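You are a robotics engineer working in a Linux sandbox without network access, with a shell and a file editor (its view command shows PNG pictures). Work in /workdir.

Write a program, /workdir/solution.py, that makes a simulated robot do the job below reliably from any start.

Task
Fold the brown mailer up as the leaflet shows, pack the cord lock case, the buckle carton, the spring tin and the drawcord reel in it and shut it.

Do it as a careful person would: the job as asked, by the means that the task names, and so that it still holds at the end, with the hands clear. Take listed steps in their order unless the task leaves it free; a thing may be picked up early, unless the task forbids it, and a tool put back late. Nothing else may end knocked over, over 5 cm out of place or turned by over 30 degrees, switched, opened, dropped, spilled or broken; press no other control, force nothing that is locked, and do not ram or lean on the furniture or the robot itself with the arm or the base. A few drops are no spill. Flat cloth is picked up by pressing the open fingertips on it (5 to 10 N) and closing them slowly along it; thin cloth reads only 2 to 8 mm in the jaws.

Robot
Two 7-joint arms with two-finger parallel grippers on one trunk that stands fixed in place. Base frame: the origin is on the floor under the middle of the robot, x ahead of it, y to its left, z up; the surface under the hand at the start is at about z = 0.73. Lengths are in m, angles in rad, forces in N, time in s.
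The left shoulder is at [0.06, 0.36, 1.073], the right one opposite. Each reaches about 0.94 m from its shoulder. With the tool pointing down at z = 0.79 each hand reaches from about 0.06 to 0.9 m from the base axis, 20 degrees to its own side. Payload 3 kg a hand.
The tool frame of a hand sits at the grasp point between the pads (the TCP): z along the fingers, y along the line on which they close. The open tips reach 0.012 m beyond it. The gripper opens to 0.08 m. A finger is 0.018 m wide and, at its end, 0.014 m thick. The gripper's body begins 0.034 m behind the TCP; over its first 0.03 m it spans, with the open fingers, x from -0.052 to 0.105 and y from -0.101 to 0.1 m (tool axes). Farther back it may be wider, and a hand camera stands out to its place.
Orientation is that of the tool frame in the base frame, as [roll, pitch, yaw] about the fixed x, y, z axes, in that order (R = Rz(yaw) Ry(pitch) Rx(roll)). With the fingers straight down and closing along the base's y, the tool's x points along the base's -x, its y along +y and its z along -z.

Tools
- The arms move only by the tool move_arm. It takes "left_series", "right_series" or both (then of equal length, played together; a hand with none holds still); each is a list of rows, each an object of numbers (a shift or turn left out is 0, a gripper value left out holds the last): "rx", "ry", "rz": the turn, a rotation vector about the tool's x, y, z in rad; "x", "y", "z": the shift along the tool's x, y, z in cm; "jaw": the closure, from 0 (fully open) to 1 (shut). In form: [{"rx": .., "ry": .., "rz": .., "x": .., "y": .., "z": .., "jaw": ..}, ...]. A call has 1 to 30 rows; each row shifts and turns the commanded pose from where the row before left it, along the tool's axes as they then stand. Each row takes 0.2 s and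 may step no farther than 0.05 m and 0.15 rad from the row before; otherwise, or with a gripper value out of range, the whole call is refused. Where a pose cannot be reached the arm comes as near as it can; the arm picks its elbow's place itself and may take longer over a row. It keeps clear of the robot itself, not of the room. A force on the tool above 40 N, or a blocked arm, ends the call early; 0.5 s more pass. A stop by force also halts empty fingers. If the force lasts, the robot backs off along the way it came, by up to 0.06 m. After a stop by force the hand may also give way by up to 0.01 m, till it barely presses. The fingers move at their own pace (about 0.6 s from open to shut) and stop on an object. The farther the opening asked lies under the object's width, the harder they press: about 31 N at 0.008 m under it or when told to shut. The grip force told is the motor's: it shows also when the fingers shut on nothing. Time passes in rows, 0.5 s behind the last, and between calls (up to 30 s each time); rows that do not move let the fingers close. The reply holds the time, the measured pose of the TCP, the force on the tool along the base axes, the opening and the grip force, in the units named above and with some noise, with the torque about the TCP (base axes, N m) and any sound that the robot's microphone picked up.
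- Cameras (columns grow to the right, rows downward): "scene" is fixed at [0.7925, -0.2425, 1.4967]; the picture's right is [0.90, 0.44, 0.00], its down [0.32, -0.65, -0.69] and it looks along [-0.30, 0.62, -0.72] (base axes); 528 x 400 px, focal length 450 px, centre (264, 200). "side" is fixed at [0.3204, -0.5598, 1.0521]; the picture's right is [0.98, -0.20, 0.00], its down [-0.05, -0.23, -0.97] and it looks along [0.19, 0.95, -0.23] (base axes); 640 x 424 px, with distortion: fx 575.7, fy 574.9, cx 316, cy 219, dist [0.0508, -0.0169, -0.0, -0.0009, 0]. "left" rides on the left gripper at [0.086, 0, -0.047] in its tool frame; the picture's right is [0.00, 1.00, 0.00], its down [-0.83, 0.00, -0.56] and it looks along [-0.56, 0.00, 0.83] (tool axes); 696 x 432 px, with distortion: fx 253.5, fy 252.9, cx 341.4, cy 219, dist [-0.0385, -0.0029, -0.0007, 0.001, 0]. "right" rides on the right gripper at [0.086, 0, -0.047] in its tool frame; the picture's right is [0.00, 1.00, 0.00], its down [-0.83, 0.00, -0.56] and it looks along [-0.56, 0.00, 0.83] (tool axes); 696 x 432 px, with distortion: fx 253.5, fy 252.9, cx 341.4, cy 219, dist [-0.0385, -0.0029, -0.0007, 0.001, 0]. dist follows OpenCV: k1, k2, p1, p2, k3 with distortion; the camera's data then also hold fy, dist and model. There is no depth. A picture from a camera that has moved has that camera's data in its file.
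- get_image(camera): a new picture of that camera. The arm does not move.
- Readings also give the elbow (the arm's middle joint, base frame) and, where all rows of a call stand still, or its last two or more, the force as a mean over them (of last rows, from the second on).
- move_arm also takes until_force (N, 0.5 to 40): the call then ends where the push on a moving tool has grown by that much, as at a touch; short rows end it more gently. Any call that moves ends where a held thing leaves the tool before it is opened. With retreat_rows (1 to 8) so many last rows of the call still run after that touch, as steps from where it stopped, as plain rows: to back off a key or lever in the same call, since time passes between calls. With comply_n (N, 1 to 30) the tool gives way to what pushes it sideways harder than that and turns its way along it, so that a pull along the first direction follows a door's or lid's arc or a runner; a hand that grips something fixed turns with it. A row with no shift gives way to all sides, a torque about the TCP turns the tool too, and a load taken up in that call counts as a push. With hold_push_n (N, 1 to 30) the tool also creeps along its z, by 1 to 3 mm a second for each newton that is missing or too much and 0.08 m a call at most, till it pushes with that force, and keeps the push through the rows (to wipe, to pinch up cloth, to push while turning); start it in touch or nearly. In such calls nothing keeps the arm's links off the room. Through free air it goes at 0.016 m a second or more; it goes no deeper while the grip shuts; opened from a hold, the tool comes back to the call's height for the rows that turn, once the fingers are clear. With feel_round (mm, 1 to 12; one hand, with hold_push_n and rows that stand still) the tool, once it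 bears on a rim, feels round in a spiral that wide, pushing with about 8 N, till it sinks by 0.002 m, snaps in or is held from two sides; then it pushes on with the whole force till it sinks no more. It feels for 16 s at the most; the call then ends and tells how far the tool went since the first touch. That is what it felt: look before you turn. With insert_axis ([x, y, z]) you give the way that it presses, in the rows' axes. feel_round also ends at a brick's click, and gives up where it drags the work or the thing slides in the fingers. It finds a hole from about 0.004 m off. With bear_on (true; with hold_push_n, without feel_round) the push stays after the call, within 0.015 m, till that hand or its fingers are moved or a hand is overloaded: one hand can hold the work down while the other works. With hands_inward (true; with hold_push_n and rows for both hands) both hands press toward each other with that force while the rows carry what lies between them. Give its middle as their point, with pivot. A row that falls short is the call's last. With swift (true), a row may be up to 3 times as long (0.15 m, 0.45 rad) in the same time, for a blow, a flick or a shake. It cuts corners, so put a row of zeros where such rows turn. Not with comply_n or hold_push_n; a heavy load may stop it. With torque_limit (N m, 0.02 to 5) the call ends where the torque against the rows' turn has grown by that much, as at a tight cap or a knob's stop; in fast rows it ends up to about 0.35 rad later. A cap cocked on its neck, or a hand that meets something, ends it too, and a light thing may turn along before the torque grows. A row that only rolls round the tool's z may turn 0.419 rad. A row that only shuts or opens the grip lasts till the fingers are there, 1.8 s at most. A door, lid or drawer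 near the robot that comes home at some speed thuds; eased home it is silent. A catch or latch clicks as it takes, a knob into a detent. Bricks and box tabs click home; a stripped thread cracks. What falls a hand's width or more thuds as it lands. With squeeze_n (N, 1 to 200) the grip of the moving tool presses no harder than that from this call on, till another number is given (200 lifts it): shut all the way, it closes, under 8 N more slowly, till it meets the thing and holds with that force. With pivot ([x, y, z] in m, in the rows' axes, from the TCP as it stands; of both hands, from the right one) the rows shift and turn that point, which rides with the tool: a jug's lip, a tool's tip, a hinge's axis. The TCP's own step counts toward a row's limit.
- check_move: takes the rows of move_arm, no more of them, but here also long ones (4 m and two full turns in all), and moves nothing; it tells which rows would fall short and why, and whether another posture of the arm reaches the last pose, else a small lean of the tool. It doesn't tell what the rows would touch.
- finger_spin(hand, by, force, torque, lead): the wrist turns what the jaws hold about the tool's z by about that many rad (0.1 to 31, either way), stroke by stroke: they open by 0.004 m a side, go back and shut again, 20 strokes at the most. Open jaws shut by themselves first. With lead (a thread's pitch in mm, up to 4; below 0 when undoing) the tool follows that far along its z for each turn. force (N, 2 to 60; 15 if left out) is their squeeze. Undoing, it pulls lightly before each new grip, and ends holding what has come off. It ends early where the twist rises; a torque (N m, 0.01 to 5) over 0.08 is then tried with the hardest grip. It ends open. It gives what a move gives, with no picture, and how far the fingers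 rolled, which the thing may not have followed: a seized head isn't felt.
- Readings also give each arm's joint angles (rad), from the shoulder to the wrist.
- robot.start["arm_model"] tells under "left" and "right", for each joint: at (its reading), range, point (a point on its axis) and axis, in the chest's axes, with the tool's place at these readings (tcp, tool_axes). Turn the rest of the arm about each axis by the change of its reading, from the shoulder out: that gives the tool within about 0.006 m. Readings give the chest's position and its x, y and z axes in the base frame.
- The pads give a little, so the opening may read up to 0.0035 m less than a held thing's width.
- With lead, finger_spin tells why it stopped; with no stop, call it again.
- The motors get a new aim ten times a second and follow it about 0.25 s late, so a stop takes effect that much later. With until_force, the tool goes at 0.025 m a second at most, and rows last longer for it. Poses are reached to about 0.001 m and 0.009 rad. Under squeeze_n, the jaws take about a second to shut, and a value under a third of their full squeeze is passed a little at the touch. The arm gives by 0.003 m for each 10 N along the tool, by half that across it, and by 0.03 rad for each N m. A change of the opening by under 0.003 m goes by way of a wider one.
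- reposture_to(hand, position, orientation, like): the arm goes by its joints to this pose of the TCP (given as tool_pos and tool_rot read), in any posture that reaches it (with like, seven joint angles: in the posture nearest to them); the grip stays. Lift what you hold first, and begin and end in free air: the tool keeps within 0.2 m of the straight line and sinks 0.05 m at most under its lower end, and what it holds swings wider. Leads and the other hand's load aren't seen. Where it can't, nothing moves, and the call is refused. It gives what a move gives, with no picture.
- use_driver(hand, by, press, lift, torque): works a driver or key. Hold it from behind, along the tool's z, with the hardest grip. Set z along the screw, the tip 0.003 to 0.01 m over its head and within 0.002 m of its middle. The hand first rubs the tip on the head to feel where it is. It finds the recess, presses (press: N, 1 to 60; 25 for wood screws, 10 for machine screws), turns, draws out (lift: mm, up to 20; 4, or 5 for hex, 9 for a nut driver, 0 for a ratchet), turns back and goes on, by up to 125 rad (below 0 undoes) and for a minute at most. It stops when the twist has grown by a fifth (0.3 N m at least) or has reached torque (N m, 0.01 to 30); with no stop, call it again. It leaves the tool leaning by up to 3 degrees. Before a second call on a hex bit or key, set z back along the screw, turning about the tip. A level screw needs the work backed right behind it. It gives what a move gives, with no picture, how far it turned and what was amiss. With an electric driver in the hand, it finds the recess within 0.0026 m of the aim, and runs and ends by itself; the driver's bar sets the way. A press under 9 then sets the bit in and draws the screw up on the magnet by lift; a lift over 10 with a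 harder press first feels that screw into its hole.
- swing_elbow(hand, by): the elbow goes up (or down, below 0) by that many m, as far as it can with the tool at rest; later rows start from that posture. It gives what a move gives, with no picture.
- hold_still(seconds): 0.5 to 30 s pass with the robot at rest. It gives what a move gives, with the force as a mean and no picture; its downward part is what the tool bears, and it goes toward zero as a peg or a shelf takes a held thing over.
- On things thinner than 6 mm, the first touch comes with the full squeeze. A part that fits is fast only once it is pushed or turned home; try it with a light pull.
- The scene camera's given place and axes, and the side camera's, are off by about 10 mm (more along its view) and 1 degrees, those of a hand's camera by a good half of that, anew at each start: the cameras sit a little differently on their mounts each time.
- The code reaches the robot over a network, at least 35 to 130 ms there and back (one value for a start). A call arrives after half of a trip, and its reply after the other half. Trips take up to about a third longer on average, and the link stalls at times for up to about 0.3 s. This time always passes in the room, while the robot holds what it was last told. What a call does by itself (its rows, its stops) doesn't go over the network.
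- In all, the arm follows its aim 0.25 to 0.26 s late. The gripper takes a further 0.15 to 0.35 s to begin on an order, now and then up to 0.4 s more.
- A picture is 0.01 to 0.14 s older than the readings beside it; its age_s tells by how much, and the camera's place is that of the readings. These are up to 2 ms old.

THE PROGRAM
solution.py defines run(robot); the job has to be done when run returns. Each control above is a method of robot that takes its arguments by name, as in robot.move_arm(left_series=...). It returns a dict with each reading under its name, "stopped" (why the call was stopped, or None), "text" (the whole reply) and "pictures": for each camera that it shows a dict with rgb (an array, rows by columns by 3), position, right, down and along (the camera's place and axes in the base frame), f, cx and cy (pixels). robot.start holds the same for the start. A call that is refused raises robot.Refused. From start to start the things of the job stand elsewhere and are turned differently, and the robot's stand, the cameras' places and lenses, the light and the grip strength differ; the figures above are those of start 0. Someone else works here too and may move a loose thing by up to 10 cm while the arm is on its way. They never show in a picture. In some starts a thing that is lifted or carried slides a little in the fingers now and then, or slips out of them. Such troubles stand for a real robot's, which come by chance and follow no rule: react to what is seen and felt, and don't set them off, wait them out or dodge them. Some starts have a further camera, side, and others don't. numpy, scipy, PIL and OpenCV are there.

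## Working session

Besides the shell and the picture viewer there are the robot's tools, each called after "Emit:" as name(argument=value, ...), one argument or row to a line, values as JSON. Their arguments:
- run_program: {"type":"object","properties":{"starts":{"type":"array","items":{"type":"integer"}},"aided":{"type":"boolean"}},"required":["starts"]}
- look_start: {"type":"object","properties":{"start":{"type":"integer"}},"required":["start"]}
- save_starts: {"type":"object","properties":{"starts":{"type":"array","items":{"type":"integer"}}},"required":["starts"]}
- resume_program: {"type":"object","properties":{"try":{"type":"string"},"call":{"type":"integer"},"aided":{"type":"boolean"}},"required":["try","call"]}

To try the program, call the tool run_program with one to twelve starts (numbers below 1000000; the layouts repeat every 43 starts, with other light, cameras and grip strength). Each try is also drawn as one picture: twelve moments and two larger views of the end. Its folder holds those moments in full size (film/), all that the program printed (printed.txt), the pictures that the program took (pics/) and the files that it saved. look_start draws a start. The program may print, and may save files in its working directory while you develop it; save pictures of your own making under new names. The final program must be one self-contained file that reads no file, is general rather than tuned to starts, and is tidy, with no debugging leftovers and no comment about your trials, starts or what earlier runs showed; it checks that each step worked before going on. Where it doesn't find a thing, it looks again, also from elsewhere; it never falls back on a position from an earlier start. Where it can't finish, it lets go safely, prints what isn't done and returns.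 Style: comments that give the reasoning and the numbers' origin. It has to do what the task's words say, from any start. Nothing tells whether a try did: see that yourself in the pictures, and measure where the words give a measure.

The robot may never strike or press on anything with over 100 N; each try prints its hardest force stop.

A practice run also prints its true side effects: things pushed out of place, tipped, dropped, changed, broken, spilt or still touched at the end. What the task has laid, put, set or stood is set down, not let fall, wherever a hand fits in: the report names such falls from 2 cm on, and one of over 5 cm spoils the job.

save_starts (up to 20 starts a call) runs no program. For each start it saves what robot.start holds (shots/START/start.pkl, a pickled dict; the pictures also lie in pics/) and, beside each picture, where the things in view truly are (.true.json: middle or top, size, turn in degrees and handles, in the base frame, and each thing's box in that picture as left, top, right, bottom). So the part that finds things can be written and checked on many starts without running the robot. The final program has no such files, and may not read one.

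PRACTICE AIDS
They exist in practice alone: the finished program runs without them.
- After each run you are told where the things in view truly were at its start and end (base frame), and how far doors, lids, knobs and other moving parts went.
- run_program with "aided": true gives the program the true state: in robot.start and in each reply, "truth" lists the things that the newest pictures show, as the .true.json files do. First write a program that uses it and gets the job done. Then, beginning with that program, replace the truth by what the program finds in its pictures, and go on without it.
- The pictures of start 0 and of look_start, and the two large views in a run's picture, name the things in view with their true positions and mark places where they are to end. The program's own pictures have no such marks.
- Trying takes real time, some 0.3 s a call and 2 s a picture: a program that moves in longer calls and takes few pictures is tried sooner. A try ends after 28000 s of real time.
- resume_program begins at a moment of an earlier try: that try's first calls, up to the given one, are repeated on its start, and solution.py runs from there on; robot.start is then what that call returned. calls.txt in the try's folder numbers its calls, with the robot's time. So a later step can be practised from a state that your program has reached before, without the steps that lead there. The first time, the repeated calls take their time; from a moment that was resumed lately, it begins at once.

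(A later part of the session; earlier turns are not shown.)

```bash
cd /workdir/dev; ls; wc -l lib4.py paths.py p1.py p2.py p3.py; cat lib4.py
```

```text
costmap.py
e1.py
e2.py
e3.py
e4.py
e5.py
e6.py
e7.py
e8.py
e9.py
geo.py
kin.py
lay.py
lib0.py
lib1.py
lib2.py
lib3.py
lib4.py
mk.sh
mk3.sh
mk4.sh
mock.py
mont.py
o1.py
p1.py
p2.py
p3.py
paths.py
rect.py
rowsof.py
t1.py
t2.py
t3.py
t4.py
t5.py
t6.py
  221 lib4.py
   47 paths.py
   83 p1.py
   88 p2.py
   76 p3.py
  515 total
import numpy as np, cv2, time, re
from scipy.spatial.transform import Rotation as Rot
np.set_printoptions(precision=1,suppress=True,linewidth=160)
FROM=0
TO=99
def unit(v):
    v=np.asarray(v,float); return v/np.linalg.norm(v)
def frame(z,y):
    z=unit(z); y=np.asarray(y,float); y=unit(y-z*(y@z)); return np.column_stack([np.cross(y,z),y,z])
def rot(axis,deg):
    return Rot.from_rotvec(unit(axis)*np.radians(deg)).as_matrix()
def V(*a): return np.array(a,float)
sin=lambda d:np.sin(np.radians(d)); cos=lambda d:np.cos(np.radians(d))
X,Y,Z=np.eye(3)
def down(cam):
    """tool pointing down, camera (tool x) toward cam"""
    return frame(-Z,np.cross(-Z,cam))
def upright(R):
    """R turned the shortest way till the tool points down"""
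    a=np.cross(R[:,2],-Z); n=np.linalg.norm(a)
    return R if n<1e-6 else rot(a,np.degrees(np.arctan2(n,-R[2,2])))@R
def between(a,b,step,turn,n=1):
    (p,R),(q,Q)=a[:2],b[:2]; rv=Rot.from_matrix(R.T@Q).as_rotvec()
    n=max(n,int(np.ceil(np.linalg.norm(q-p)/step-1e-6)),int(np.ceil(np.linalg.norm(rv)/turn-1e-6)))
    return [(p+(q-p)*i/n,R@Rot.from_rotvec(rv*i/n).as_matrix()) for i in range(1,n+1)]
OTHER={'left':'right','right':'left'}
TABLE=730.
# hand as balls in the tool frame: x, y, z, radius
HAND=np.array([(0,0,-8,22),(0,-45,-12,22),(0,45,-12,22)]+[(0,y,z,r) for y in(-78,-40,0,40,78) for z,r in((-54,26),(-78,31))]
              +[(94,0,-59,22),(60,0,-78,12),(-40,0,-60,22),(0,-68,-122,30),(0,90,-100,20),(0,0,-125,48),(0,0,-170,50),(0,0,-215,55),(0,0,-250,50)],float)
class Arm:
    """one arm's kinematics, for many postures at once; mm, base frame"""
    def __init__(s,m,chest,axes):
        C=np.array(axes).T; place=lambda p:(np.array(p)@C.T+chest)*1000
        s.at=np.array(m['at']); s.lo,s.hi=np.array(m['range']).T; s.pt=place(m['point']); s.tcp=place(m['tcp'])
        s.ax=np.array([unit(C@a) for a in m['axis']]); s.R0=Rot.from_matrix(C@np.array(m['tool_axes']).T).as_matrix()
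        s.K=np.array([np.cross(np.eye(3),a) for a in s.ax]); s.KK=s.K@s.K
    def fk(s,q):
        d=(q-s.at)[:,:,None,None]; r=np.eye(3)+np.sin(d)*s.K+(1-np.cos(d))*s.KK
        R=np.broadcast_to(np.eye(3),(len(q),3,3)); t=np.zeros((len(q),3)); P=[]; A=[]
        for i in range(7):
            P.append(R@s.pt[i]+t); A.append(R@s.ax[i]); R=R@r[:,i]; t=P[-1]-R@s.pt[i]
        return R@s.tcp+t,R@s.R0,np.stack(P,1),np.stack(A,1)
    def solve(s,q,p,R,rounds=4):
        for k in range(rounds+1):
            pp,RR,P,A=s.fk(q); e=np.hstack([(p-pp)/1000,Rot.from_matrix(R@RR.transpose(0,2,1)).as_rotvec()])
            if k==rounds or np.abs(e).max()<2e-4: break
            Jt=np.concatenate([np.cross(A,(pp[:,None]-P)/1000),A],2)
            d=(Jt@np.linalg.solve(Jt.transpose(0,2,1)@Jt+4e-4*np.eye(6),e[:,:,None]))[:,:,0]
            q=np.clip(q+d/np.maximum(1,np.abs(d).max(1,keepdims=True)/0.5),s.lo,s.hi)
        return q,np.linalg.norm(e[:,:3],axis=1)*1000+np.linalg.norm(e[:,3:],axis=1)*100
    def postures(s,p,R):
        d=p-s.pt[0]; az=np.arctan2(d[1],d[0])*s.ax[0][2]
        q=np.array([[az+a,0.3,-0.8*a,2.0,0,0.8,w] for a in np.arange(-1.6,1.7,0.4) for w in(-2.9,-0.8,1.3)])
        q,e=s.solve(np.clip(q,s.lo,s.hi),p,R,25); keep=[]
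        for x in q[e<0.5]:
            if all(np.abs(x-y).max()>0.15 for y in keep): keep.append(x)
        return np.array(keep).reshape(-1,7)
    def balls(s,q):
        p,R,P,A=s.fk(q); sh,el,wr=P[:,1],P[:,3],P[:,5]; fa=A[:,4]*np.sign(np.sum(A[:,4]*(wr-el),1))[:,None]
        c=[sh,(sh+P[:,2])/2,P[:,2],el+45*A[:,3],el-45*A[:,3],wr-280*fa,wr-200*fa]+[wr-t*fa+k*A[:,5] for t in(0,100) for k in(-55,55)]+[wr]
        r=[75,70,65,65,65,65,60,55,55,45,45,60]
        return np.concatenate([np.stack(c,1),p[:,None]+HAND[:,:3]@R.transpose(0,2,1)],1),np.r_[r,HAND[:,3]]
def gap(a,b):
    """least distance between two sets of balls, for each posture of a"""
    (c,r),(d,t)=a,b; d=d.reshape(-1,3); t=np.tile(t,len(d)//len(t))
    return (np.sqrt(np.maximum(0,(c**2).sum(2)[:,:,None]+(d**2).sum(1)-2*c@d.T))-r[:,None]-t).min((1,2))
SHORT={'front wall':'F','back wall':'B','lid':'L','tuck flap':'T'}
for s_,k_ in (('left','l'),('right','r')):
    for a_,b_ in (('outer wall','O'),('wall top','P'),('inner wall','I'),('front ear','fe'),('back ear','be'),('lid wing','W')): SHORT[s_+' '+a_]=k_+b_
class Count:
    def __init__(s,robot): s._r=robot; s.n=0; s.Refused=robot.Refused; s.start=robot.start
    def __getattr__(s,name):
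        def call(**kw):
            s.n+=1; return getattr(s._r,name)(**kw)
        return call
class Trouble(Exception): pass
class Bot:
    """poses in the mailer frame, mm"""
    def __init__(s,robot):
        s.r=Count(robot); s.last=st=s.r.start; s.O=V(0,0,TABLE); s.Q=np.eye(3)
        if 'arm_model' not in st:
            import pickle; st=pickle.load(open('/workdir/shots/0/start.pkl','rb'))
        s.arm={h:Arm(st['arm_model'][h],st['chest position'],st['chest axes']) for h in OTHER}
        s.cmd={h:s.wpose(h) for h in OTHER}; s.high=180; s.wall=650
        for h in OTHER:
            F=np.array(s.last[h+'_ft_force'])
            if F[2]>4: s.cmd[h]=(s.cmd[h][0]-Z*F[2]/2.5,s.cmd[h][1])
    def say(s,*a): print(f'[{s.r.n}]',*a)
    def q(s,h): return np.array([s.last[h+'_joint angles']])
    def wpose(s,h):
        return np.array(s.last[h+'_tool_pos'])*1000,Rot.from_euler('xyz',s.last[h+'_tool_rot']).as_matrix()
    def setframe(s,c,yaw):
        s.O=V(c[0],c[1],TABLE); s.Q=rot(Z,yaw)
    def truth(s):
        t=s.last.get('truth') or []; t=t['things'] if isinstance(t,dict) else t
        return {x['name']:x for x in t}
    def ang(s,k):
        return {SHORT[n[13:]]:t['now'] for n,t in s.truth().items() if 'now' in t and n[13:] in SHORT}.get(k)
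    def trueframe(s):
        if 'brown mailer' not in s.truth(): s.pic('scene')
        m=s.truth()['brown mailer']; s.setframe(np.array(m['centre'])*1000,m['yaw'])
    def angles(s):
        T=s.truth(); o=' '.join(f"{SHORT[n[13:]]}={t['now']:.0f}" for n,t in sorted(T.items()) if 'now' in t and n[13:] in SHORT and abs(t['now'])>0.5)
        if 'brown mailer' in T:
            m=T['brown mailer']; d=s.Q.T@(np.array(m['centre'])*1000-s.O)
            o+=f" M({d[0]:.0f},{d[1]:.0f},{d[2]:.0f}) y{m['yaw']:.0f} t{m['tilt']}"
        return o
    def W(s,p,R,*_): return s.O+s.Q@np.asarray(p,float), s.Q@R
    def M(s,p,R): return s.Q.T@(p-s.O),s.Q.T@R
    def pose(s,h): return s.M(*s.wpose(h))
    def cpose(s,h): return s.M(*s.cmd[h])
    def force(s,h): return s.Q.T@np.array(s.last[h+'_ft_force'])
    def torque(s,h): return s.Q.T@np.array(s.last[h+'_ft_torque'])
    def width(s,h): return s.last[h+'_width']*1000
    def rows(s,ways,step,turn):
        """for each row: the waypoint it leads to, and each hand's row and pose"""
        out=[]; at={h:s.cmd[h] for h in ways}
        for k,ws in enumerate(zip(*ways.values())):
            n=max(len(between(at[h],s.W(*w),step,turn)) for h,w in zip(ways,ws))
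            for tos in zip(*[between(at[h],s.W(*w),step,turn,n) for h,w in zip(ways,ws)]):
                rows={}
                for h,w,to in zip(ways,ws,tos):
                    p,R=at[h]; at[h]=to
                    rows[h]=dict(zip(('x','y','z','rx','ry','rz'),map(float,np.r_[R.T@(to[0]-p)/10,Rot.from_matrix(R.T@to[1]).as_rotvec()])))
                    if len(w)>2 and w[2] is not None: rows[h]['jaw']=float(min(1,max(0,1-w[2]/80)))
                out.append((k,rows,dict(at)))
        return out
    def go(s,h,way,step=45,turn=0.145,tag='',**kw):
        s.both({h:way},step,turn,tag,**kw); return s.last
    def both(s,ways,step=45,turn=0.145,tag='',again=2,**kw):
        rows=s.rows(ways,step,turn)
        for i in range(0,len(rows),30):
            part=rows[i:i+30]
            s.last=s.r.move_arm(**{h+'_series':[r[1][h] for r in part] for h in ways},**kw)
            s.cmd.update(part[-1][2])
            notes=[l for l in s.last['text'].split('\n') if l and not l.startswith(('clock','left_','right_','chest','left joints allow','right joints allow','stopped','stops so far'))]
            if notes: s.say('NOTE',notes)
            if s.last['stopped']:
                s.say('STOP',s.last['stopped'][:90]); was=dict(s.cmd)
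                for h in (ways if 'until_force' in kw else OTHER): s.cmd[h]=s.wpose(h)
                if 'until_force' in kw: break
                for h in OTHER: s.show(h,'stop')
                if not again: raise Trouble('stopped')
                n=re.search(r'row (\d+)',s.last['stopped']); part=part[:int(n[1])] if n else part
                k=min(part,key=lambda r:sum(np.linalg.norm(r[2][h][0]-s.cmd[h][0]) for h in ways))[0]
                for h in OTHER:
                    if h not in ways and np.linalg.norm(was[h][0]-s.cmd[h][0])>3: s.both({h:[s.M(*was[h])]},4,again=0)
                return s.both({h:w[k:] for h,w in ways.items()},step,turn,tag,again-1,**kw)
        for h in ways:
            e=np.linalg.norm(s.pose(h)[0]-s.cpose(h)[0])
            if tag or e>14: s.show(h,tag or 'OFF')
            if e>14: raise Trouble(f'{h} is off, q={np.round(s.q(h),2).tolist()}')
    def show(s,h,tag=''):
        p,R=s.pose(h); c,C=s.cpose(h)
        s.say(tag,h[0],np.round(p).astype(int),'e',p-c,'F',s.force(h),'T',np.round(s.torque(h)*100).astype(int),'w',round(s.width(h),1),'|',s.angles())
    def jaw(s,h,w,tag='',**kw):
        s.go(h,[(*s.cpose(h),w)],tag=tag,**kw)
    def shift(s,h,*ds,w=None,**kw):
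        p,R=s.cpose(h); way=[]
        for d in ds: p=p+d; way.append((p,R,w))
        s.go(h,way,**kw)
    def wait(s,t): s.last=s.r.hold_still(seconds=t)
    def pic(s,c):
        r=s.r.get_image(camera=c)
        if 'truth' in r: s.last=dict(s.last,truth=r['truth'])
        return r['pictures'][c]
    # ---- postures
    def over(s,w): return V(w[0][0],w[0][1],max(s.high,w[0][2])),upright(w[1])
    def follow(s,h,way,q=None):
        """postures along `way` for each way of standing at its first pose, and what each costs"""
        arm=s.arm[h]; at=s.W(*way[0]); q=arm.postures(*at) if q is None else q
        if not len(q): return np.zeros((0,1,7)),np.zeros(0)
        Q=[q]; cost=np.zeros(len(q)); jump=cost.copy()
        for w in way[1:]:
            for at in between(at,s.W(*w),60,0.25):
                q,e=arm.solve(q,*at); cost=np.maximum(cost,np.where(e>1,100+e,0)); jump=np.maximum(jump,np.abs(q-Q[-1]).max(1)); Q.append(q)
        Q=np.stack(Q,1); room=np.minimum(Q-arm.lo,arm.hi-Q).min(1)
        cost+=(np.maximum(0,0.25-room)**2).sum(1)*200+np.maximum(0,jump-0.45)*20+np.abs(Q[:,:,2]).mean(1)*2
        return Q,cost+s.fixtures(h,Q)
    def fixtures(s,h,Q):
        n,m,_=Q.shape; c,r=s.arm[h].balls(Q.reshape(-1,7)); c,r=c[:,1:],r[1:]; foot=s.arm[h].pt[0]
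        g=np.minimum(s.wall-c[:,:,1],np.hypot(c[:,:,0]+30,c[:,:,1])-40)-r
        g[:,:11]=np.minimum(g[:,:11],c[:,:11,2]-TABLE-r[:11]-20)
        own=np.linalg.norm(c[:,6:]-np.c_[np.tile(foot[:2],(n*m,1)),np.full(n*m,1000.)][:,None],axis=2)-r[6:]-90
        return np.maximum(0,20-np.minimum(g.min(1),own.min(1)).reshape(n,m).min(1))**2/100
    def clear(s,h,Q,other):
        n,m,_=Q.shape; return gap(s.arm[h].balls(Q.reshape(-1,7)),other).reshape(n,m).min(1)
    def plan(s,h,way,others=None):
        way=[s.over(way[0])]+list(way); Q,cost=s.follow(h,way)
        if not len(Q): return None,1e9,0
        o=OTHER[h]; others=s.arm[o].balls(s.q(o)) if others is None else others
        g=s.clear(h,Q,others); cost=cost+np.maximum(0,40-g)**2/200+np.abs(Q[:,0]-s.q(h)).max(1)*0.2
        k=np.argmin(cost); return Q[k],cost[k],g[k]
    def swept(s,h,way):
        return s.arm[h].balls(s.follow(h,[s.cpose(h)]+way,s.q(h))[0][0])
    def rise(s,h):
        p,R=s.cpose(h)
        if p[2]<s.high-1: s.go(h,[(V(p[0],p[1],s.high),R)])
    def swing(s,h,w,q):
        s.rise(h); p,R=s.W(*w)
        s.last=s.r.reposture_to(hand=h,position=(p/1000).tolist(),orientation=Rot.from_matrix(R).as_euler('xyz').tolist(),like=q.tolist())
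        s.cmd[h]=(p,R)
        if s.last['stopped']: s.say('STOP',s.last['stopped'],s.q(h)); raise Trouble('reposture')
        if np.abs(s.q(h)[0]-q).max()>0.1: s.say('posture differs',s.q(h)[0],q)
    def approach(s,h,way,w=None,others=None):
        Q,cost,g=s.plan(h,way,others); s.say('plan',h,f'cost {cost:.1f} gap {g:.0f}',None if Q is None else Q[0])
        if cost>100: raise Trouble('no posture')
        s.swing(h,s.over(way[0]),Q[0]); s.go(h,[(*way[0][:2],w)])
    def park(s,h):
        w=s.M(V(400,400 if h=='left' else -250,TABLE+300),down(-X)); Q,cost,g=s.plan(h,[w]); s.swing(h,w,Q[0])
STAGES=[]
def stage(f): STAGES.append(f); return f
def run(robot):
    t0=time.time(); b=Bot(robot); b.trueframe()
    try:
        for i,f in enumerate(STAGES):
            if FROM<=i<=TO:
                b.say(f'=== stage {i} {f.__name__} t={b.last["clock"]:.0f} real {time.time()-t0:.0f}'); f(b)
    except Trouble as e: b.say('TROUBLE',e); b.pic('side')
    b.say(f'=== end t={b.last["clock"]:.0f} real {time.time()-t0:.0f}',b.angles())
```

```bash
cd /workdir/dev; cat paths.py p1.py p2.py p3.py; cat mk4.sh
```

```text
def mirror(s,w):
    """the pose for the left side (s=-1) from that for the right side"""
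    S=np.diag([s,1.,1.]); return (S@w[0],S@w[1]@np.diag([1.,s,1.]),*w[2:])
def at_tip(point,R,local,w=None):
    """pose that brings the tool point `local` to `point`"""
    return (np.asarray(point,float)-R@np.asarray(local,float),R,w)
def lean(toward,deg): return rot(np.cross(Z,toward),deg)
def holder(t=90,lift=0,w=None,r=50,x=-63):
    """left hand on the front wall while the right one works"""
    Q=rot(X,90-t); return V(x,-55.5,1.5+lift)+Q@Z*r,Q@lean(-X,25)@down(-X),w
def back_ear1(e):
    """pad of the rear finger behind the right back ear"""
    a=0.6*max(e,0); out=V(cos(a),-sin(a),0); R=lean(out,22)@down(out)
    c=V(90,59,32)+V(cos(e),-sin(e),0)*35+V(sin(e),cos(e),0)*1.5
    w=np.interp(e,[10,50],[44,26]); return at_tip(c,R,(-9,-w/2,12.2),w)
def back_ear2(e,r=38):
    """back of the inner finger on the right back ear"""
    R=lean(-Y,15)@down(-Y); n=V(sin(e),cos(e),0)
    tip=np.array([(x,y,0) for x in(-7.5,7.5) for y in(-9,9)])
    c=V(90,59,30)+V(cos(e),-sin(e),0)*r+n*(1.5-(tip@n).min())
    return at_tip(c,R,(0,47.5,12.2),80)
def front_ear(e,y0=-55.5,r=36):
    """inner finger of the open hand before the right front ear"""
    R=down(-Y); n=V(sin(e),-cos(e),0)
    tip=np.array([(x,y,0) for x in(-7.5,7.5) for y in(-9,9)])
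    c=V(90,y0,30)+V(cos(e),sin(e),0)*r+n*(1.5-(tip@n).min())
    return at_tip(c,R,(0,47.5,12.2),80)
def flap_ramp(a,h,lam,y=-28):
    """side face of the shut fingers under the flap's tip, h up from their end; flap raised by a"""
    R=lean(X,lam)@down(X); e=V(93.4+122*cos(a)+1.5*sin(a),y,1.5+122*sin(a)-1.5*cos(a))
    return at_tip(e,R,(-9,0,12.2-h),0)
def flap_peg(x,z,lam,yaw,y,w=0):
    """innermost corner of the fingertips at x, z"""
    R=lean(X,lam)@down(V(cos(yaw),-sin(yaw),0))
    tip=np.array([(a,b*(13.5+w/2),12.2) for a in(-9,9) for b in(-1,1)])@R.T; k=tip[np.argmin(tip[:,0])]
    return V(x-k[0],y,z-k[2]),R,w
def roll_pose(pad,z,w,y=-12):
    """pad of the inner finger at x=pad, tips at z"""
    return V(pad+w/2,y,z+12.2),down(-Y),w
def lid_grip(t,out=0,dz=0,dy=0,w=None,L=0):
    """left hand on the lid's upper left corner, the back wall standing at t and the lid bent by L"""
    Q=rot(X,t+L); d=unit([1,-1,0])
    return V(0,55.5+dy,1.5+dz)+rot(X,t)@V(0,58,0)+Q@(V(-74,99.5,0)-out*d),Q@frame(d,Z),w
def straddle(phi,lam,mu):
    N=V(cos(phi),-sin(phi),0); T=V(sin(phi),cos(phi),0); return lean(N,lam)@lean(-T,mu)@down(-T)
def inner_at(x,y,z,w,phi,lam=0,mu=0): return at_tip(V(x,y,z),straddle(phi,lam,mu),(0,w/2,12.2),w)
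def outer_at(x,y,z,w,phi,lam=0,mu=0): return at_tip(V(x,y,z),straddle(phi,lam,mu),(0,-w/2,12.2),w)
TIP=np.array([[sx*13.5,sy*9,0] for sx in(-1,1) for sy in(-1,1)])
@stage
def front(b):
    RL=rot(Y,-35)@frame(-Z,Y)
    R0=frame(-Z,-X); x0=35
    def wr(psi,rho,lam,e,z0):
        Q=rot(X,lam)@rot(Y,rho)@rot(Z,psi)
        c=TIP@Q.T; lift=z0-c[:,2].min()
        return V(x0,e-c[:,1].max(),lift)+Q@Z*12.2,Q@R0
    ps=-8
    def tip(t,r=48): return wr(0,0,25,-55.5-r*cos(t)-1.5*sin(t),r*sin(t)-7.6)
    wig=[wr(*a) for a in ((ps,5,3,-109.5,0),(ps,11,5,-109,0),(0,11,6,-109,0),(8,11,7,-108.5,0),(8,8,15,-107.5,0),(8,4,24,-105,0),(4,0,25,-102,3))]
    b.approach('right',[wr(ps,0,2,-122,20)]+wig+[tip(60),tip(105)],0)
    b.approach('left',[(V(-25,66,50),RL),(V(-25,66,10),RL)],58,b.swept('right',[wr(ps,0,2,-122,20),tip(30),tip(105)]))
    for k in range(4):
        try:
            b.trueframe()
            b.go('left',[([-25,66,23],RL)],step=15)
            b.go('left',[([-25,66,11],RL)]*2,step=4,tag='hold')
            b.go('right',[wr(ps,0,2,-122,20),wr(ps,0,2,-121,10),wr(ps,0,2,-120,4)])
            b.go('right',[wr(ps,0,2,-120,0)]*2+[wr(ps,0,2,-109.5,0)],step=2,tag='in',again=0)
            b.go('right',wig,step=1.5,turn=0.035,tag='wriggle',again=0)
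            b.go('right',[tip(t) for t in range(20,106,5)]+[tip(105)]*2,step=6,tag='105')
            if b.ang('F')>80: break
        except Trouble: pass
        b.shift('right',V(0,-5,5)); b.go('right',[wr(ps,0,2,-125,20)],step=15); b.go('left',[([-25,66,25],RL)])
    b.wait(3)
    b.go('right',[tip(t) for t in range(105,25,-15)],step=15,tag='free')
    b.shift('right',V(0,-30,0)); b.park('right'); b.rise('left')
def pin(t,r=48,x=55):
    Q=rot(X,90-t); return V(x,-55.5,1.5)+Q@Z*r,Q@down(X)
def raised(w,dz): return (w[0]+dz*Z,*w[1:])
def up(a):
    p,R=pin(a+np.interp(a,[0,25,65],[72,50,30]))
    return p+V(0,111*(1-cos(a))+0.6*min(1,a/10),111*sin(a)),R
EDGE=305; YC=130
@stage
def carry(b):
    b.trueframe(); lo=min(70,max(64,int(b.ang('F')))); h='right'
    O,Q=b.O,b.Q; b.setframe((EDGE+135,YC),-90); goal=[b.W(*w) for w in [raised(pin(72),90),pin(72),up(25),up(50),up(65)]]; b.O,b.Q=O,Q
    b.park('left')
    b.approach(h,[pin(lo,90),pin(lo),pin(125),pin(72),raised(pin(72),90)]+[b.M(*w) for w in goal],40)
    b.go(h,[pin(lo)],step=10)
    b.jaw(h,0,tag='pinch')
    b.go(h,[pin(t) for t in range(lo,73,4)])
    b.shift(h,V(0,0,90),step=15,tag='up')
    p,R=b.cpose(h); b.setframe((EDGE+135,YC),-90)
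    b.go(h,[(p,R)],step=20,turn=0.1,tag='over')
    b.go(h,[pin(72)],step=12,tag='down')
@stage
def tilt(b):
    """the lid is held on the table and the base swung up about the back crease"""
    R=lean(-X,25)@down(-X); h,g='right','left'
    b.approach(g,[(V(-64,165,40),R),(V(-64,165,10),R)],70,b.swept(h,[up(25),up(50),up(65)]))
    b.go(g,[(V(-64,165,22),R)]); b.go(g,[(V(-64,165,12),R)]*2,step=4,tag='press')
    b.go(h,[up(a) for a in range(5,66,5)],step=12,tag='tilt')
    b.show(g); b.pic('side')
    b.go(h,[up(a) for a in range(60,29,-5)],step=12,tag='30')
    b.shift(g,V(0,0,20),V(-130,0,50),V(0,-40,100))
    b.go(h,[up(a) for a in range(25,-1,-5)],step=12,tag='flat')
    b.go(h,[pin(t) for t in range(79,126,7)]+[pin(125)]*2,tag='125')
    b.wait(4)
    b.go(h,[pin(t) for t in range(121,71,-7)])
    b.jaw(h,30,tag='open'); b.go(h,[pin(72,100)]); b.pic('side'); b.show(h)
@stage
def back(b):
    b.trueframe(); RH=lean(X,18)@down(X); b.high=260
    def push(t,d,lam):
        return at_tip(V(np.interp(t,[50,110],[50,0]),55.5+d*cos(t),d*sin(t)),lean(Y,lam)@down(-Y),(9,0,12.2),0)
    b.rise('left')
    b.approach('right',[(V(180,0,30),RH),(V(180,0,8),RH)],80)
    way=[push(*a) for a in((18,225,20),(22,205,20),(30,200,20),(40,192,20),(50,185,25),(60,180,30),(70,178,35),(80,175,35),(90,175,35),(100,172,35),(110,160,35),(118,120,35),(124,90,35),(130,80,35))]
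    b.approach('left',[raised(way[0],60)]+way,0)
    b.go('right',[(V(180,0,10.5),RH)]*2,step=5,tag='hold')
    b.go('left',way[:9],step=20,tag='90')
    b.go('left',way[9:],step=15,tag='130')
    b.go('left',[push(t,80,35) for t in (133,136)],step=6,tag='136')
    b.pic('side')
    b.wait(12)
    b.go('left',way[:5:-1],step=25,tag='free')
    b.high=300
    b.shift('left',V(0,40,30)); b.park('left'); b.rise('right')
    b.pic('side')
def moved(w,*d): return (w[0]+V(*d),*w[1:])
def left(way): return [mirror(-1,w) for w in way]
def hold_front(b,to=None,lo=80):
    h='right'; m=lambda *a,**k:mirror(-1,holder(*a,**k))
    b.approach(h,[m(lo,r=100),m(lo),m(90),m(70,85)],50)
    b.go(h,[m(lo),m(90)],step=15,turn=0.06); b.jaw(h,0,tag='pinch')
    if to: b.setframe(to,-90); b.go(h,[m(90,1)],step=15,tag='slid')
    b.go(h,[m(90,-3.5)]*2,step=2,tag='press')
def ears(b,s,y0):
    h='right' if s>0 else 'left'; m=lambda way:[mirror(s,w) for w in way]
    one=m([moved(back_ear1(-12),45,0,30),moved(back_ear1(-12),30,0,0),back_ear1(-12)]+[back_ear1(e) for e in range(0,81,10)])
    back=m([back_ear1(e) for e in range(60,19,-20)]+[moved(back_ear1(20),40,-10,10),moved(back_ear1(20),60,-20,60)])
    two=m([moved(back_ear2(28),35,-10,50),moved(back_ear2(28),30,0,0)]+[back_ear2(e) for e in range(28,149,10)])
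    ret=m([back_ear2(e) for e in range(138,57,-20)]+[moved(back_ear2(58),20,0,0),moved(back_ear2(58),20,-10,48)])
    fr=m([moved(front_ear(-15,y0-6),0,0,48),front_ear(-15,y0-6)]+[front_ear(e,y0) for e in range(0,146,12)])
    out=m([front_ear(e,y0) for e in range(120,59,-20)]+[moved(front_ear(60,y0),30,0,60)])
    b.approach(h,one+back+two+ret+fr+out,44)
    b.go(h,one[:3]); b.go(h,one[3:],step=10,tag='be1'); b.go(h,back+two[:2])
    b.go(h,two[2:],step=10,tag='be2'); b.go(h,ret+fr[:2])
    b.go(h,fr[2:],step=10,tag='fe'); b.go(h,out,tag='fe free')
LIFTS=np.array([85,80,73,65,55,45,35,25,15,7,0,-3.5])
def ramp(hz,y):
    return [moved(flap_ramp(a,22,np.interp(a,[0,25],[30,35]),y),3,0,z) for a,z in zip(np.degrees(np.arcsin((hz[0]-hz)/122)),hz)]
@stage
def left_side(b):
    b.high=300; b.trueframe(); hold_front(b,(490,YC)); b.trueframe(); ears(b,-1,-55.5)
    rp=left(ramp(np.maximum(0,LIFTS-27.5*np.minimum(.36,LIFTS/111)),-28)); ins=[moved(rp[0],-28,0,40),moved(rp[0],-28,0,0),rp[0]]
    up=left([flap_ramp(a,22,35) for a in range(44,57,6)]+[flap_peg(95+98*cos(a),1.5+98*sin(a),35,0,-28) for a in range(64,95,6)])
    b.go('right',left([holder(90,3),holder(76,20),holder(68,85)]),step=20,turn=0.1,tag='lift')
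    b.approach('left',ins+rp+up,0); b.go('left',ins[1:],step=15,tag='under')
    b.both({'right':left([holder(np.interp(l,[0,40],[78,68]),l) for l in LIFTS]),'left':rp},step=12,tag='lower')
    b.go('left',up,step=12,tag='up'); b.wait(2); b.go('left',up[::-2]+[moved(up[0],-30,0,0)],step=30,tag='free')
@stage
def take_lid(b):
    b.high=300; b.trueframe()
    b.approach('left',[lid_grip(73,70),lid_grip(73),lid_grip(92),lid_grip(70,dz=85)],60)
    b.go('right',left([holder(90,-3.5)]),turn=0.07)
    b.go('left',[lid_grip(73),lid_grip(82)],step=15); b.jaw('left',0,tag='lid'); b.go('left',[lid_grip(82,dz=-4)]*2,step=2,tag='press')
    b.go('right',left([holder(90),holder(76)]),turn=0.07); b.jaw('right',50); b.go('right',left([holder(76,r=110)]),tag='let go'); b.show('left')
@stage
def right_ears(b):
    b.high=300; ears(b,1,-63); b.show('left')
@stage
def right_flap(b):
    b.high=300; h,g='right','left'
    rp=ramp(np.maximum(0,LIFTS-70*np.minimum(.1,LIFTS/111)),-15); ins=[moved(rp[0],28,0,40),moved(rp[0],28,0,0),rp[0]]
    up=[flap_ramp(a,22,35) for a in range(44,61,8)]
    turn=[flap_peg(*a) for a in((135,91,35,30,-25),(128,93,35,60,-25),(120,94,32,90,-28),(107,95,26,110,-30),(95,96,18,125,-34))]
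    b.go(g,[lid_grip(82,dz=2),lid_grip(75,dz=25),lid_grip(70,dz=85)],step=20,turn=0.1,tag='lift')
    b.approach(h,ins+rp+up+turn+OVER+ENGAGE+CLOSE,0); b.go(h,ins[1:],step=15,tag='under')
    b.both({g:[lid_grip(np.interp(l,[0,40],[78,70]),dz=l) for l in LIFTS],h:rp},step=12,tag='lower')
    b.go(h,up+turn,step=10,tag='turn')
MU=12
CATCH=[outer_at(*a) for a in((120,-78,76,56,55,20,4),(110,-90,68,66,70,23,MU),(100,-92,58,66,70,23,MU),(92,-90,49,66,70,23,MU),(92,-74,49,66,70,23,MU),(92,-57,49,66,70,23,MU))]
FOLD=[outer_at(*a) for a in((93,-56.5,48,64,60,18,MU),(94,-56,47,60,50,11,MU),(95,-55,43,56,43,4,8))]
SQUARE=[outer_at(*a) for a in((97,-55,42,54,25),(98,-52,42,52,10),(98,-40,40,50,0),(97,-22,35,50,0))]
OVER=ENGAGE=CLOSE=[]
def sideways(lam=75): return lean(X,lam)@down(-X)
RAISE=[flap_ramp(a,22,np.interp(a,[25,45],[25,35])) for a in range(25,61,7)]
TURN=[flap_peg(*a) for a in((135,91,35,30,-25),(128,93,35,60,-20),(120,94,32,90,-12),(107,95,26,90,-12),(95,96,18,90,-12))]
ROLL=[roll_pose(*a) for a in((90,98,50),(72,88,50),(60,76,50),(50,63,55),(48,50,55),(47,44,50),(47,35,50),(52,33,45),(57,28,40),(62,24,35),(67,22,30),(72,22,24),(78,22,18))]
def seat(b,h,y):
    m=lambda way:[mirror(1 if h=='right' else -1,moved(w,0,y+12,0)) for w in way]
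    b.go(h,m(ROLL[7:]),step=4,tag='shut')
    b.go(h,m([roll_pose(90,22,0)])*2,step=3,tag='squeeze'); b.pic(h)
    if b.width(h)>16: raise Trouble('jam')
    b.go(h,m([roll_pose(90,17,0)])*2,step=3,tag='down')
    b.go(h,m([roll_pose(82,17,14)])*3,tag='open'); b.go(h,m([roll_pose(82,9,14)])*2,step=3,tag='palm')
    b.go(h,m([roll_pose(90,9,0)])*3,tag='again')
    b.go(h,m([roll_pose(70,9,30)]*3+[roll_pose(70,25,30)]),tag='eased'); b.pic(h)
    k=h[0]
    if min(b.ang(k+'I'),b.ang(k+'P'))<80: raise Trouble('not locked')
    b.shift(h,V(0,0,60),tag='off')
@stage
def right_roll(b):
    h,g='right','left'; b.setframe((489,128),-90); b.high=240
    b.go(h,CATCH[:2],step=12); b.go(g,[lid_grip(92,dz=-6,L=-1)],step=8,tag='lid up'); b.go(h,CATCH[2:4],step=8,tag='before'); b.pic(h)
    b.go(h,CATCH[4:],step=8,tag='caught'); b.show(g); b.pic(h)
    b.go(h,FOLD[:1],step=5,turn=0.08,tag='fold'); b.go(h,FOLD[1:],step=5,turn=0.08,tag='fold'); b.pic(h)
    b.go(h,SQUARE,step=6,turn=0.1,tag='square'); seat(b,h,-22)
@stage
def left_roll(b):
    b.high=300; h='left'
    hold_front(b,lo=90); b.go(h,[lid_grip(90)]); b.jaw(h,60); b.go(h,[lid_grip(90,70)],tag='let go'); b.trueframe()
    ins=[moved(RAISE[0],25,0,40),moved(RAISE[0],25,0,0)]
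    b.approach(h,left(ins+RAISE+TURN+ROLL),0)
    b.go(h,left(ins[1:]+RAISE+TURN),step=12,tag='turn'); b.go(h,left(ROLL[:4]),step=8,tag='over'); b.go(h,left(ROLL[4:7]),step=5,tag='in'); seat(b,h,-12)
    b.go('right',left([holder(90)])); b.jaw('right',40); b.go('right',left([holder(90,r=130)])); b.park('right')
def at(x,y,z,w=None): return V(x,y,z+12.2),down(-Y),w
PLACES={'spring tin':((33,-4),[(33,-38,14),(33,-32,14),(47,-3,14)]),'cord lock case':((-22,-6),[(-22,-41,20),(-22,-3,20)]),
        'buckle carton':((23,-23),[(-26,-23,0),(-1,-23,0)]),'drawcord reel':((-33,-23),[])}
@stage
def pack(b):
    h='left'; b.high=130
    for name,((x,y),push) in PLACES.items():
        b.pic('scene'); b.trueframe(); t=b.truth().get(name)
        if t is None: b.say('not seen',name); continue
        c=b.Q.T@(np.array(t['centre'])*1000-b.O); size=max(t['size'][:2])*1000
        yaws=[t['yaw']+90,t['yaw']-90] if size>50 else [180,135,-135,90]
        picks=[(V(c[0],c[1],12+12.2),b.Q.T@down(V(cos(a),sin(a),0))) for a in yaws]
        b.high=130; w=min(picks,key=lambda w:b.plan(h,[w,b.over(w),at(x,y,100),at(x,y,18)])[1])
        b.approach(h,[raised(w,30),w,b.over(w),at(x,y,100),at(x,y,18)],80); b.go(h,[w],step=15); b.jaw(h,0,tag='got')
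        b.go(h,[raised(w,75),at(x,y,87),at(x,y,30),at(x,y,22),at(x,y,18)],turn=0.145,tag='set'); b.jaw(h,size+6)
        way=[at(x,y,32)]
        if push: way+=[at(*push[0][:2],32,push[0][2])]*3+[at(*p[:2],18,p[2]) for p in push]
        b.go(h,way,step=12,tag='pushed'); b.shift(h,V(0,-5,15),V(0,-10,60))
    b.pic(h); b.trueframe()
    for name in PLACES:
        t=b.truth().get(name)
        if t: b.say(name,b.Q.T@(np.array(t['centre'])*1000-b.O),t['yaw'])
def ledge(z=0,w=50,x=89):
    """both fingers laid on the right wall's top"""
    return at_tip(V(x,-17,61+z),sideways(75),(-9,0,12.2),w)
def tuck_grip(T,out=0,dz=0,w=None):
    L=-0.12*T; Q=rot(X,T+L); R=lean(X,55)@down(-X)
    return V(0,55.5,59.5+dz)+rot(X,L)@V(0,0,107.6)+Q@(V(62,0,35)-out*R[:,2]),Q@R,w
def wing_push(W,z=120):
    w=np.interp(W,[30,70,90,135],[10,40,40,28]); r=np.interp(W,[60,90,135],[40,27,32])
    c=V(82,55.5,z)+r*V(cos(W),-sin(W),0)+1.5*V(sin(W),cos(W),0)
    return at_tip(c,sideways(),(9,-w/2-np.interp(W,[70,90],[13.5,0]),12.2),w)
def hold_ledge(b,h):
    m=lambda w:mirror(1 if h=='right' else -1,w)
    b.go(h,[m(ledge(12)),m(ledge(0))],step=25); b.go(h,[m(ledge(-6))]*2,step=3,tag='ledge')
def wing(b,h):
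    m=lambda way:[mirror(1 if h=='right' else -1,w) for w in way]
    b.go(h,m([wing_push(-12)])); b.go(h,m([wing_push(W) for W in range(0,91,10)]),step=8,tag='wing 90')
    b.go(h,m([wing_push(W) for W in range(99,136,9)]),step=6,tag='wing 135')
    p,R,_=wing_push(135); p=V(p[0]-3,53,p[2])
    b.go(h,m([(V(p[0],51,p[2]),R,18),(p,R,10)]),tag='wing 160'); b.go(h,m([(V(p[0],54,p[2]),R,3)]*3),tag='wing shut')
    b.go(h,m([(V(p[0],45,p[2]),R,50)]*3+[(V(p[0]+70,45,p[2]),R,50)]),tag='wing free')
@stage
def tuck(b):
    b.high=200; b.trueframe(); b.park('left')
    b.approach('right',[moved(ledge(),50,0,40),ledge(),moved(wing_push(-12),40,0,0),wing_push(0),wing_push(135)],50); hold_ledge(b,'right')
    b.high=300; h='left'; m=lambda *a,**k:mirror(-1,tuck_grip(*a,**k))
    b.approach(h,[m(0,50)]+[m(T) for T in range(0,101,10)]+[m(50,60)]+left([moved(wing_push(-12),60,-60,60),wing_push(0),wing_push(135),ledge()]),50)
    b.go(h,[m(0)],step=20); b.jaw(h,0,tag='tuck')
    b.go(h,[m(T) for T in range(10,101,9)]+[m(100)]*5,tag='tuck 100'); b.go(h,[m(T) for T in range(95,49,-9)])
    b.jaw(h,24); b.go(h,[m(50,60)],tag='tuck free')
@stage
def wings(b):
    h='left'
    b.go(h,left([moved(wing_push(-12),60,-60,60),moved(wing_push(-12),40,0,0)])); wing(b,h); b.pic(h); b.pic('side')
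    b.go(h,left([moved(ledge(),50,0,30)])); hold_ledge(b,h)
    b.go('right',[ledge(10),moved(ledge(),60,0,30),moved(wing_push(-12),40,0,0)]); wing(b,'right'); b.pic('right')
def on_lid(psi,u=90):
    c=V(68,55.5-u*cos(psi)+1.5*sin(psi),59.5+u*sin(psi)+1.5*cos(psi)); return at_tip(c,sideways(),(-9,-13.5,12.2),0)
def roof(psi,T,lam=10,s=35):
    K=V(0,55.5-107.6*cos(psi),59.5+107.6*sin(psi)); a=psi-T
    F=K+s*V(0,-cos(a),sin(a))+1.5*V(0,sin(a),cos(a)); n=V(0,sin(psi),cos(psi)); d=V(0,cos(lam),sin(lam))
    w=min(80,(1.5-(F-V(0,55.5,59.5))@n)/(d@n)); return at_tip(F+V(25,0,0),lean(-Y,lam)@down(X),(0,w/2,12.2),w)
@stage
def shut(b):
    h,g='right','left'
    b.go(h,[moved(on_lid(98),60,0,0),on_lid(98)])
    b.go(h,[on_lid(a) for a in range(90,59,-5)],step=10,tag='lid 60'); b.pic(g)
    b.go(h,[on_lid(a) for a in range(57,44,-3)],step=6,tag='lid 45'); b.pic(g)
    b.go(h,[on_lid(a) for a in range(40,19,-5)],step=10,tag='lid 20')
    b.go(h,[on_lid(a) for a in range(30,71,10)]+[moved(on_lid(70),40,0,30)],tag='lid free'); b.pic('side')
    b.high=260; way=[roof(*a) for a in((56,46),(44,52),(36,65),(32,85),(30,100),(29,112),(25,109),(22,106))]
    b.approach(h,[raised(way[0],30)]+way,way[0][2]); b.go(h,way[:6],step=6,tag='roof'); b.pic(h); b.go(h,way[6:],step=4,tag='entered'); b.pic(h)
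    R=way[0][1]; press=lambda y,z:at_tip(V(25,y,z),R,(0,-35,12.2),70)
    b.go(h,[press(0,81),press(-2,72),press(-4,64),press(-4,60),press(-4,59)],step=4,tag='shut'); b.wait(2)
    b.shift(h,V(0,0,60),tag='off'); b.shift(g,V(0,0,15),V(-50,0,40),tag='off'); b.pic('side'); b.wait(5); b.pic('scene')
#!/bin/bash
# mk4.sh FROM TO files...
cd /workdir/dev; F=$1; T=$2; shift; shift; cat lib4.py "$@" | sed "s/^FROM=0/FROM=$F/; s/^TO=99/TO=$T/" > ../solution.py
python3 -m py_compile ../solution.py
```

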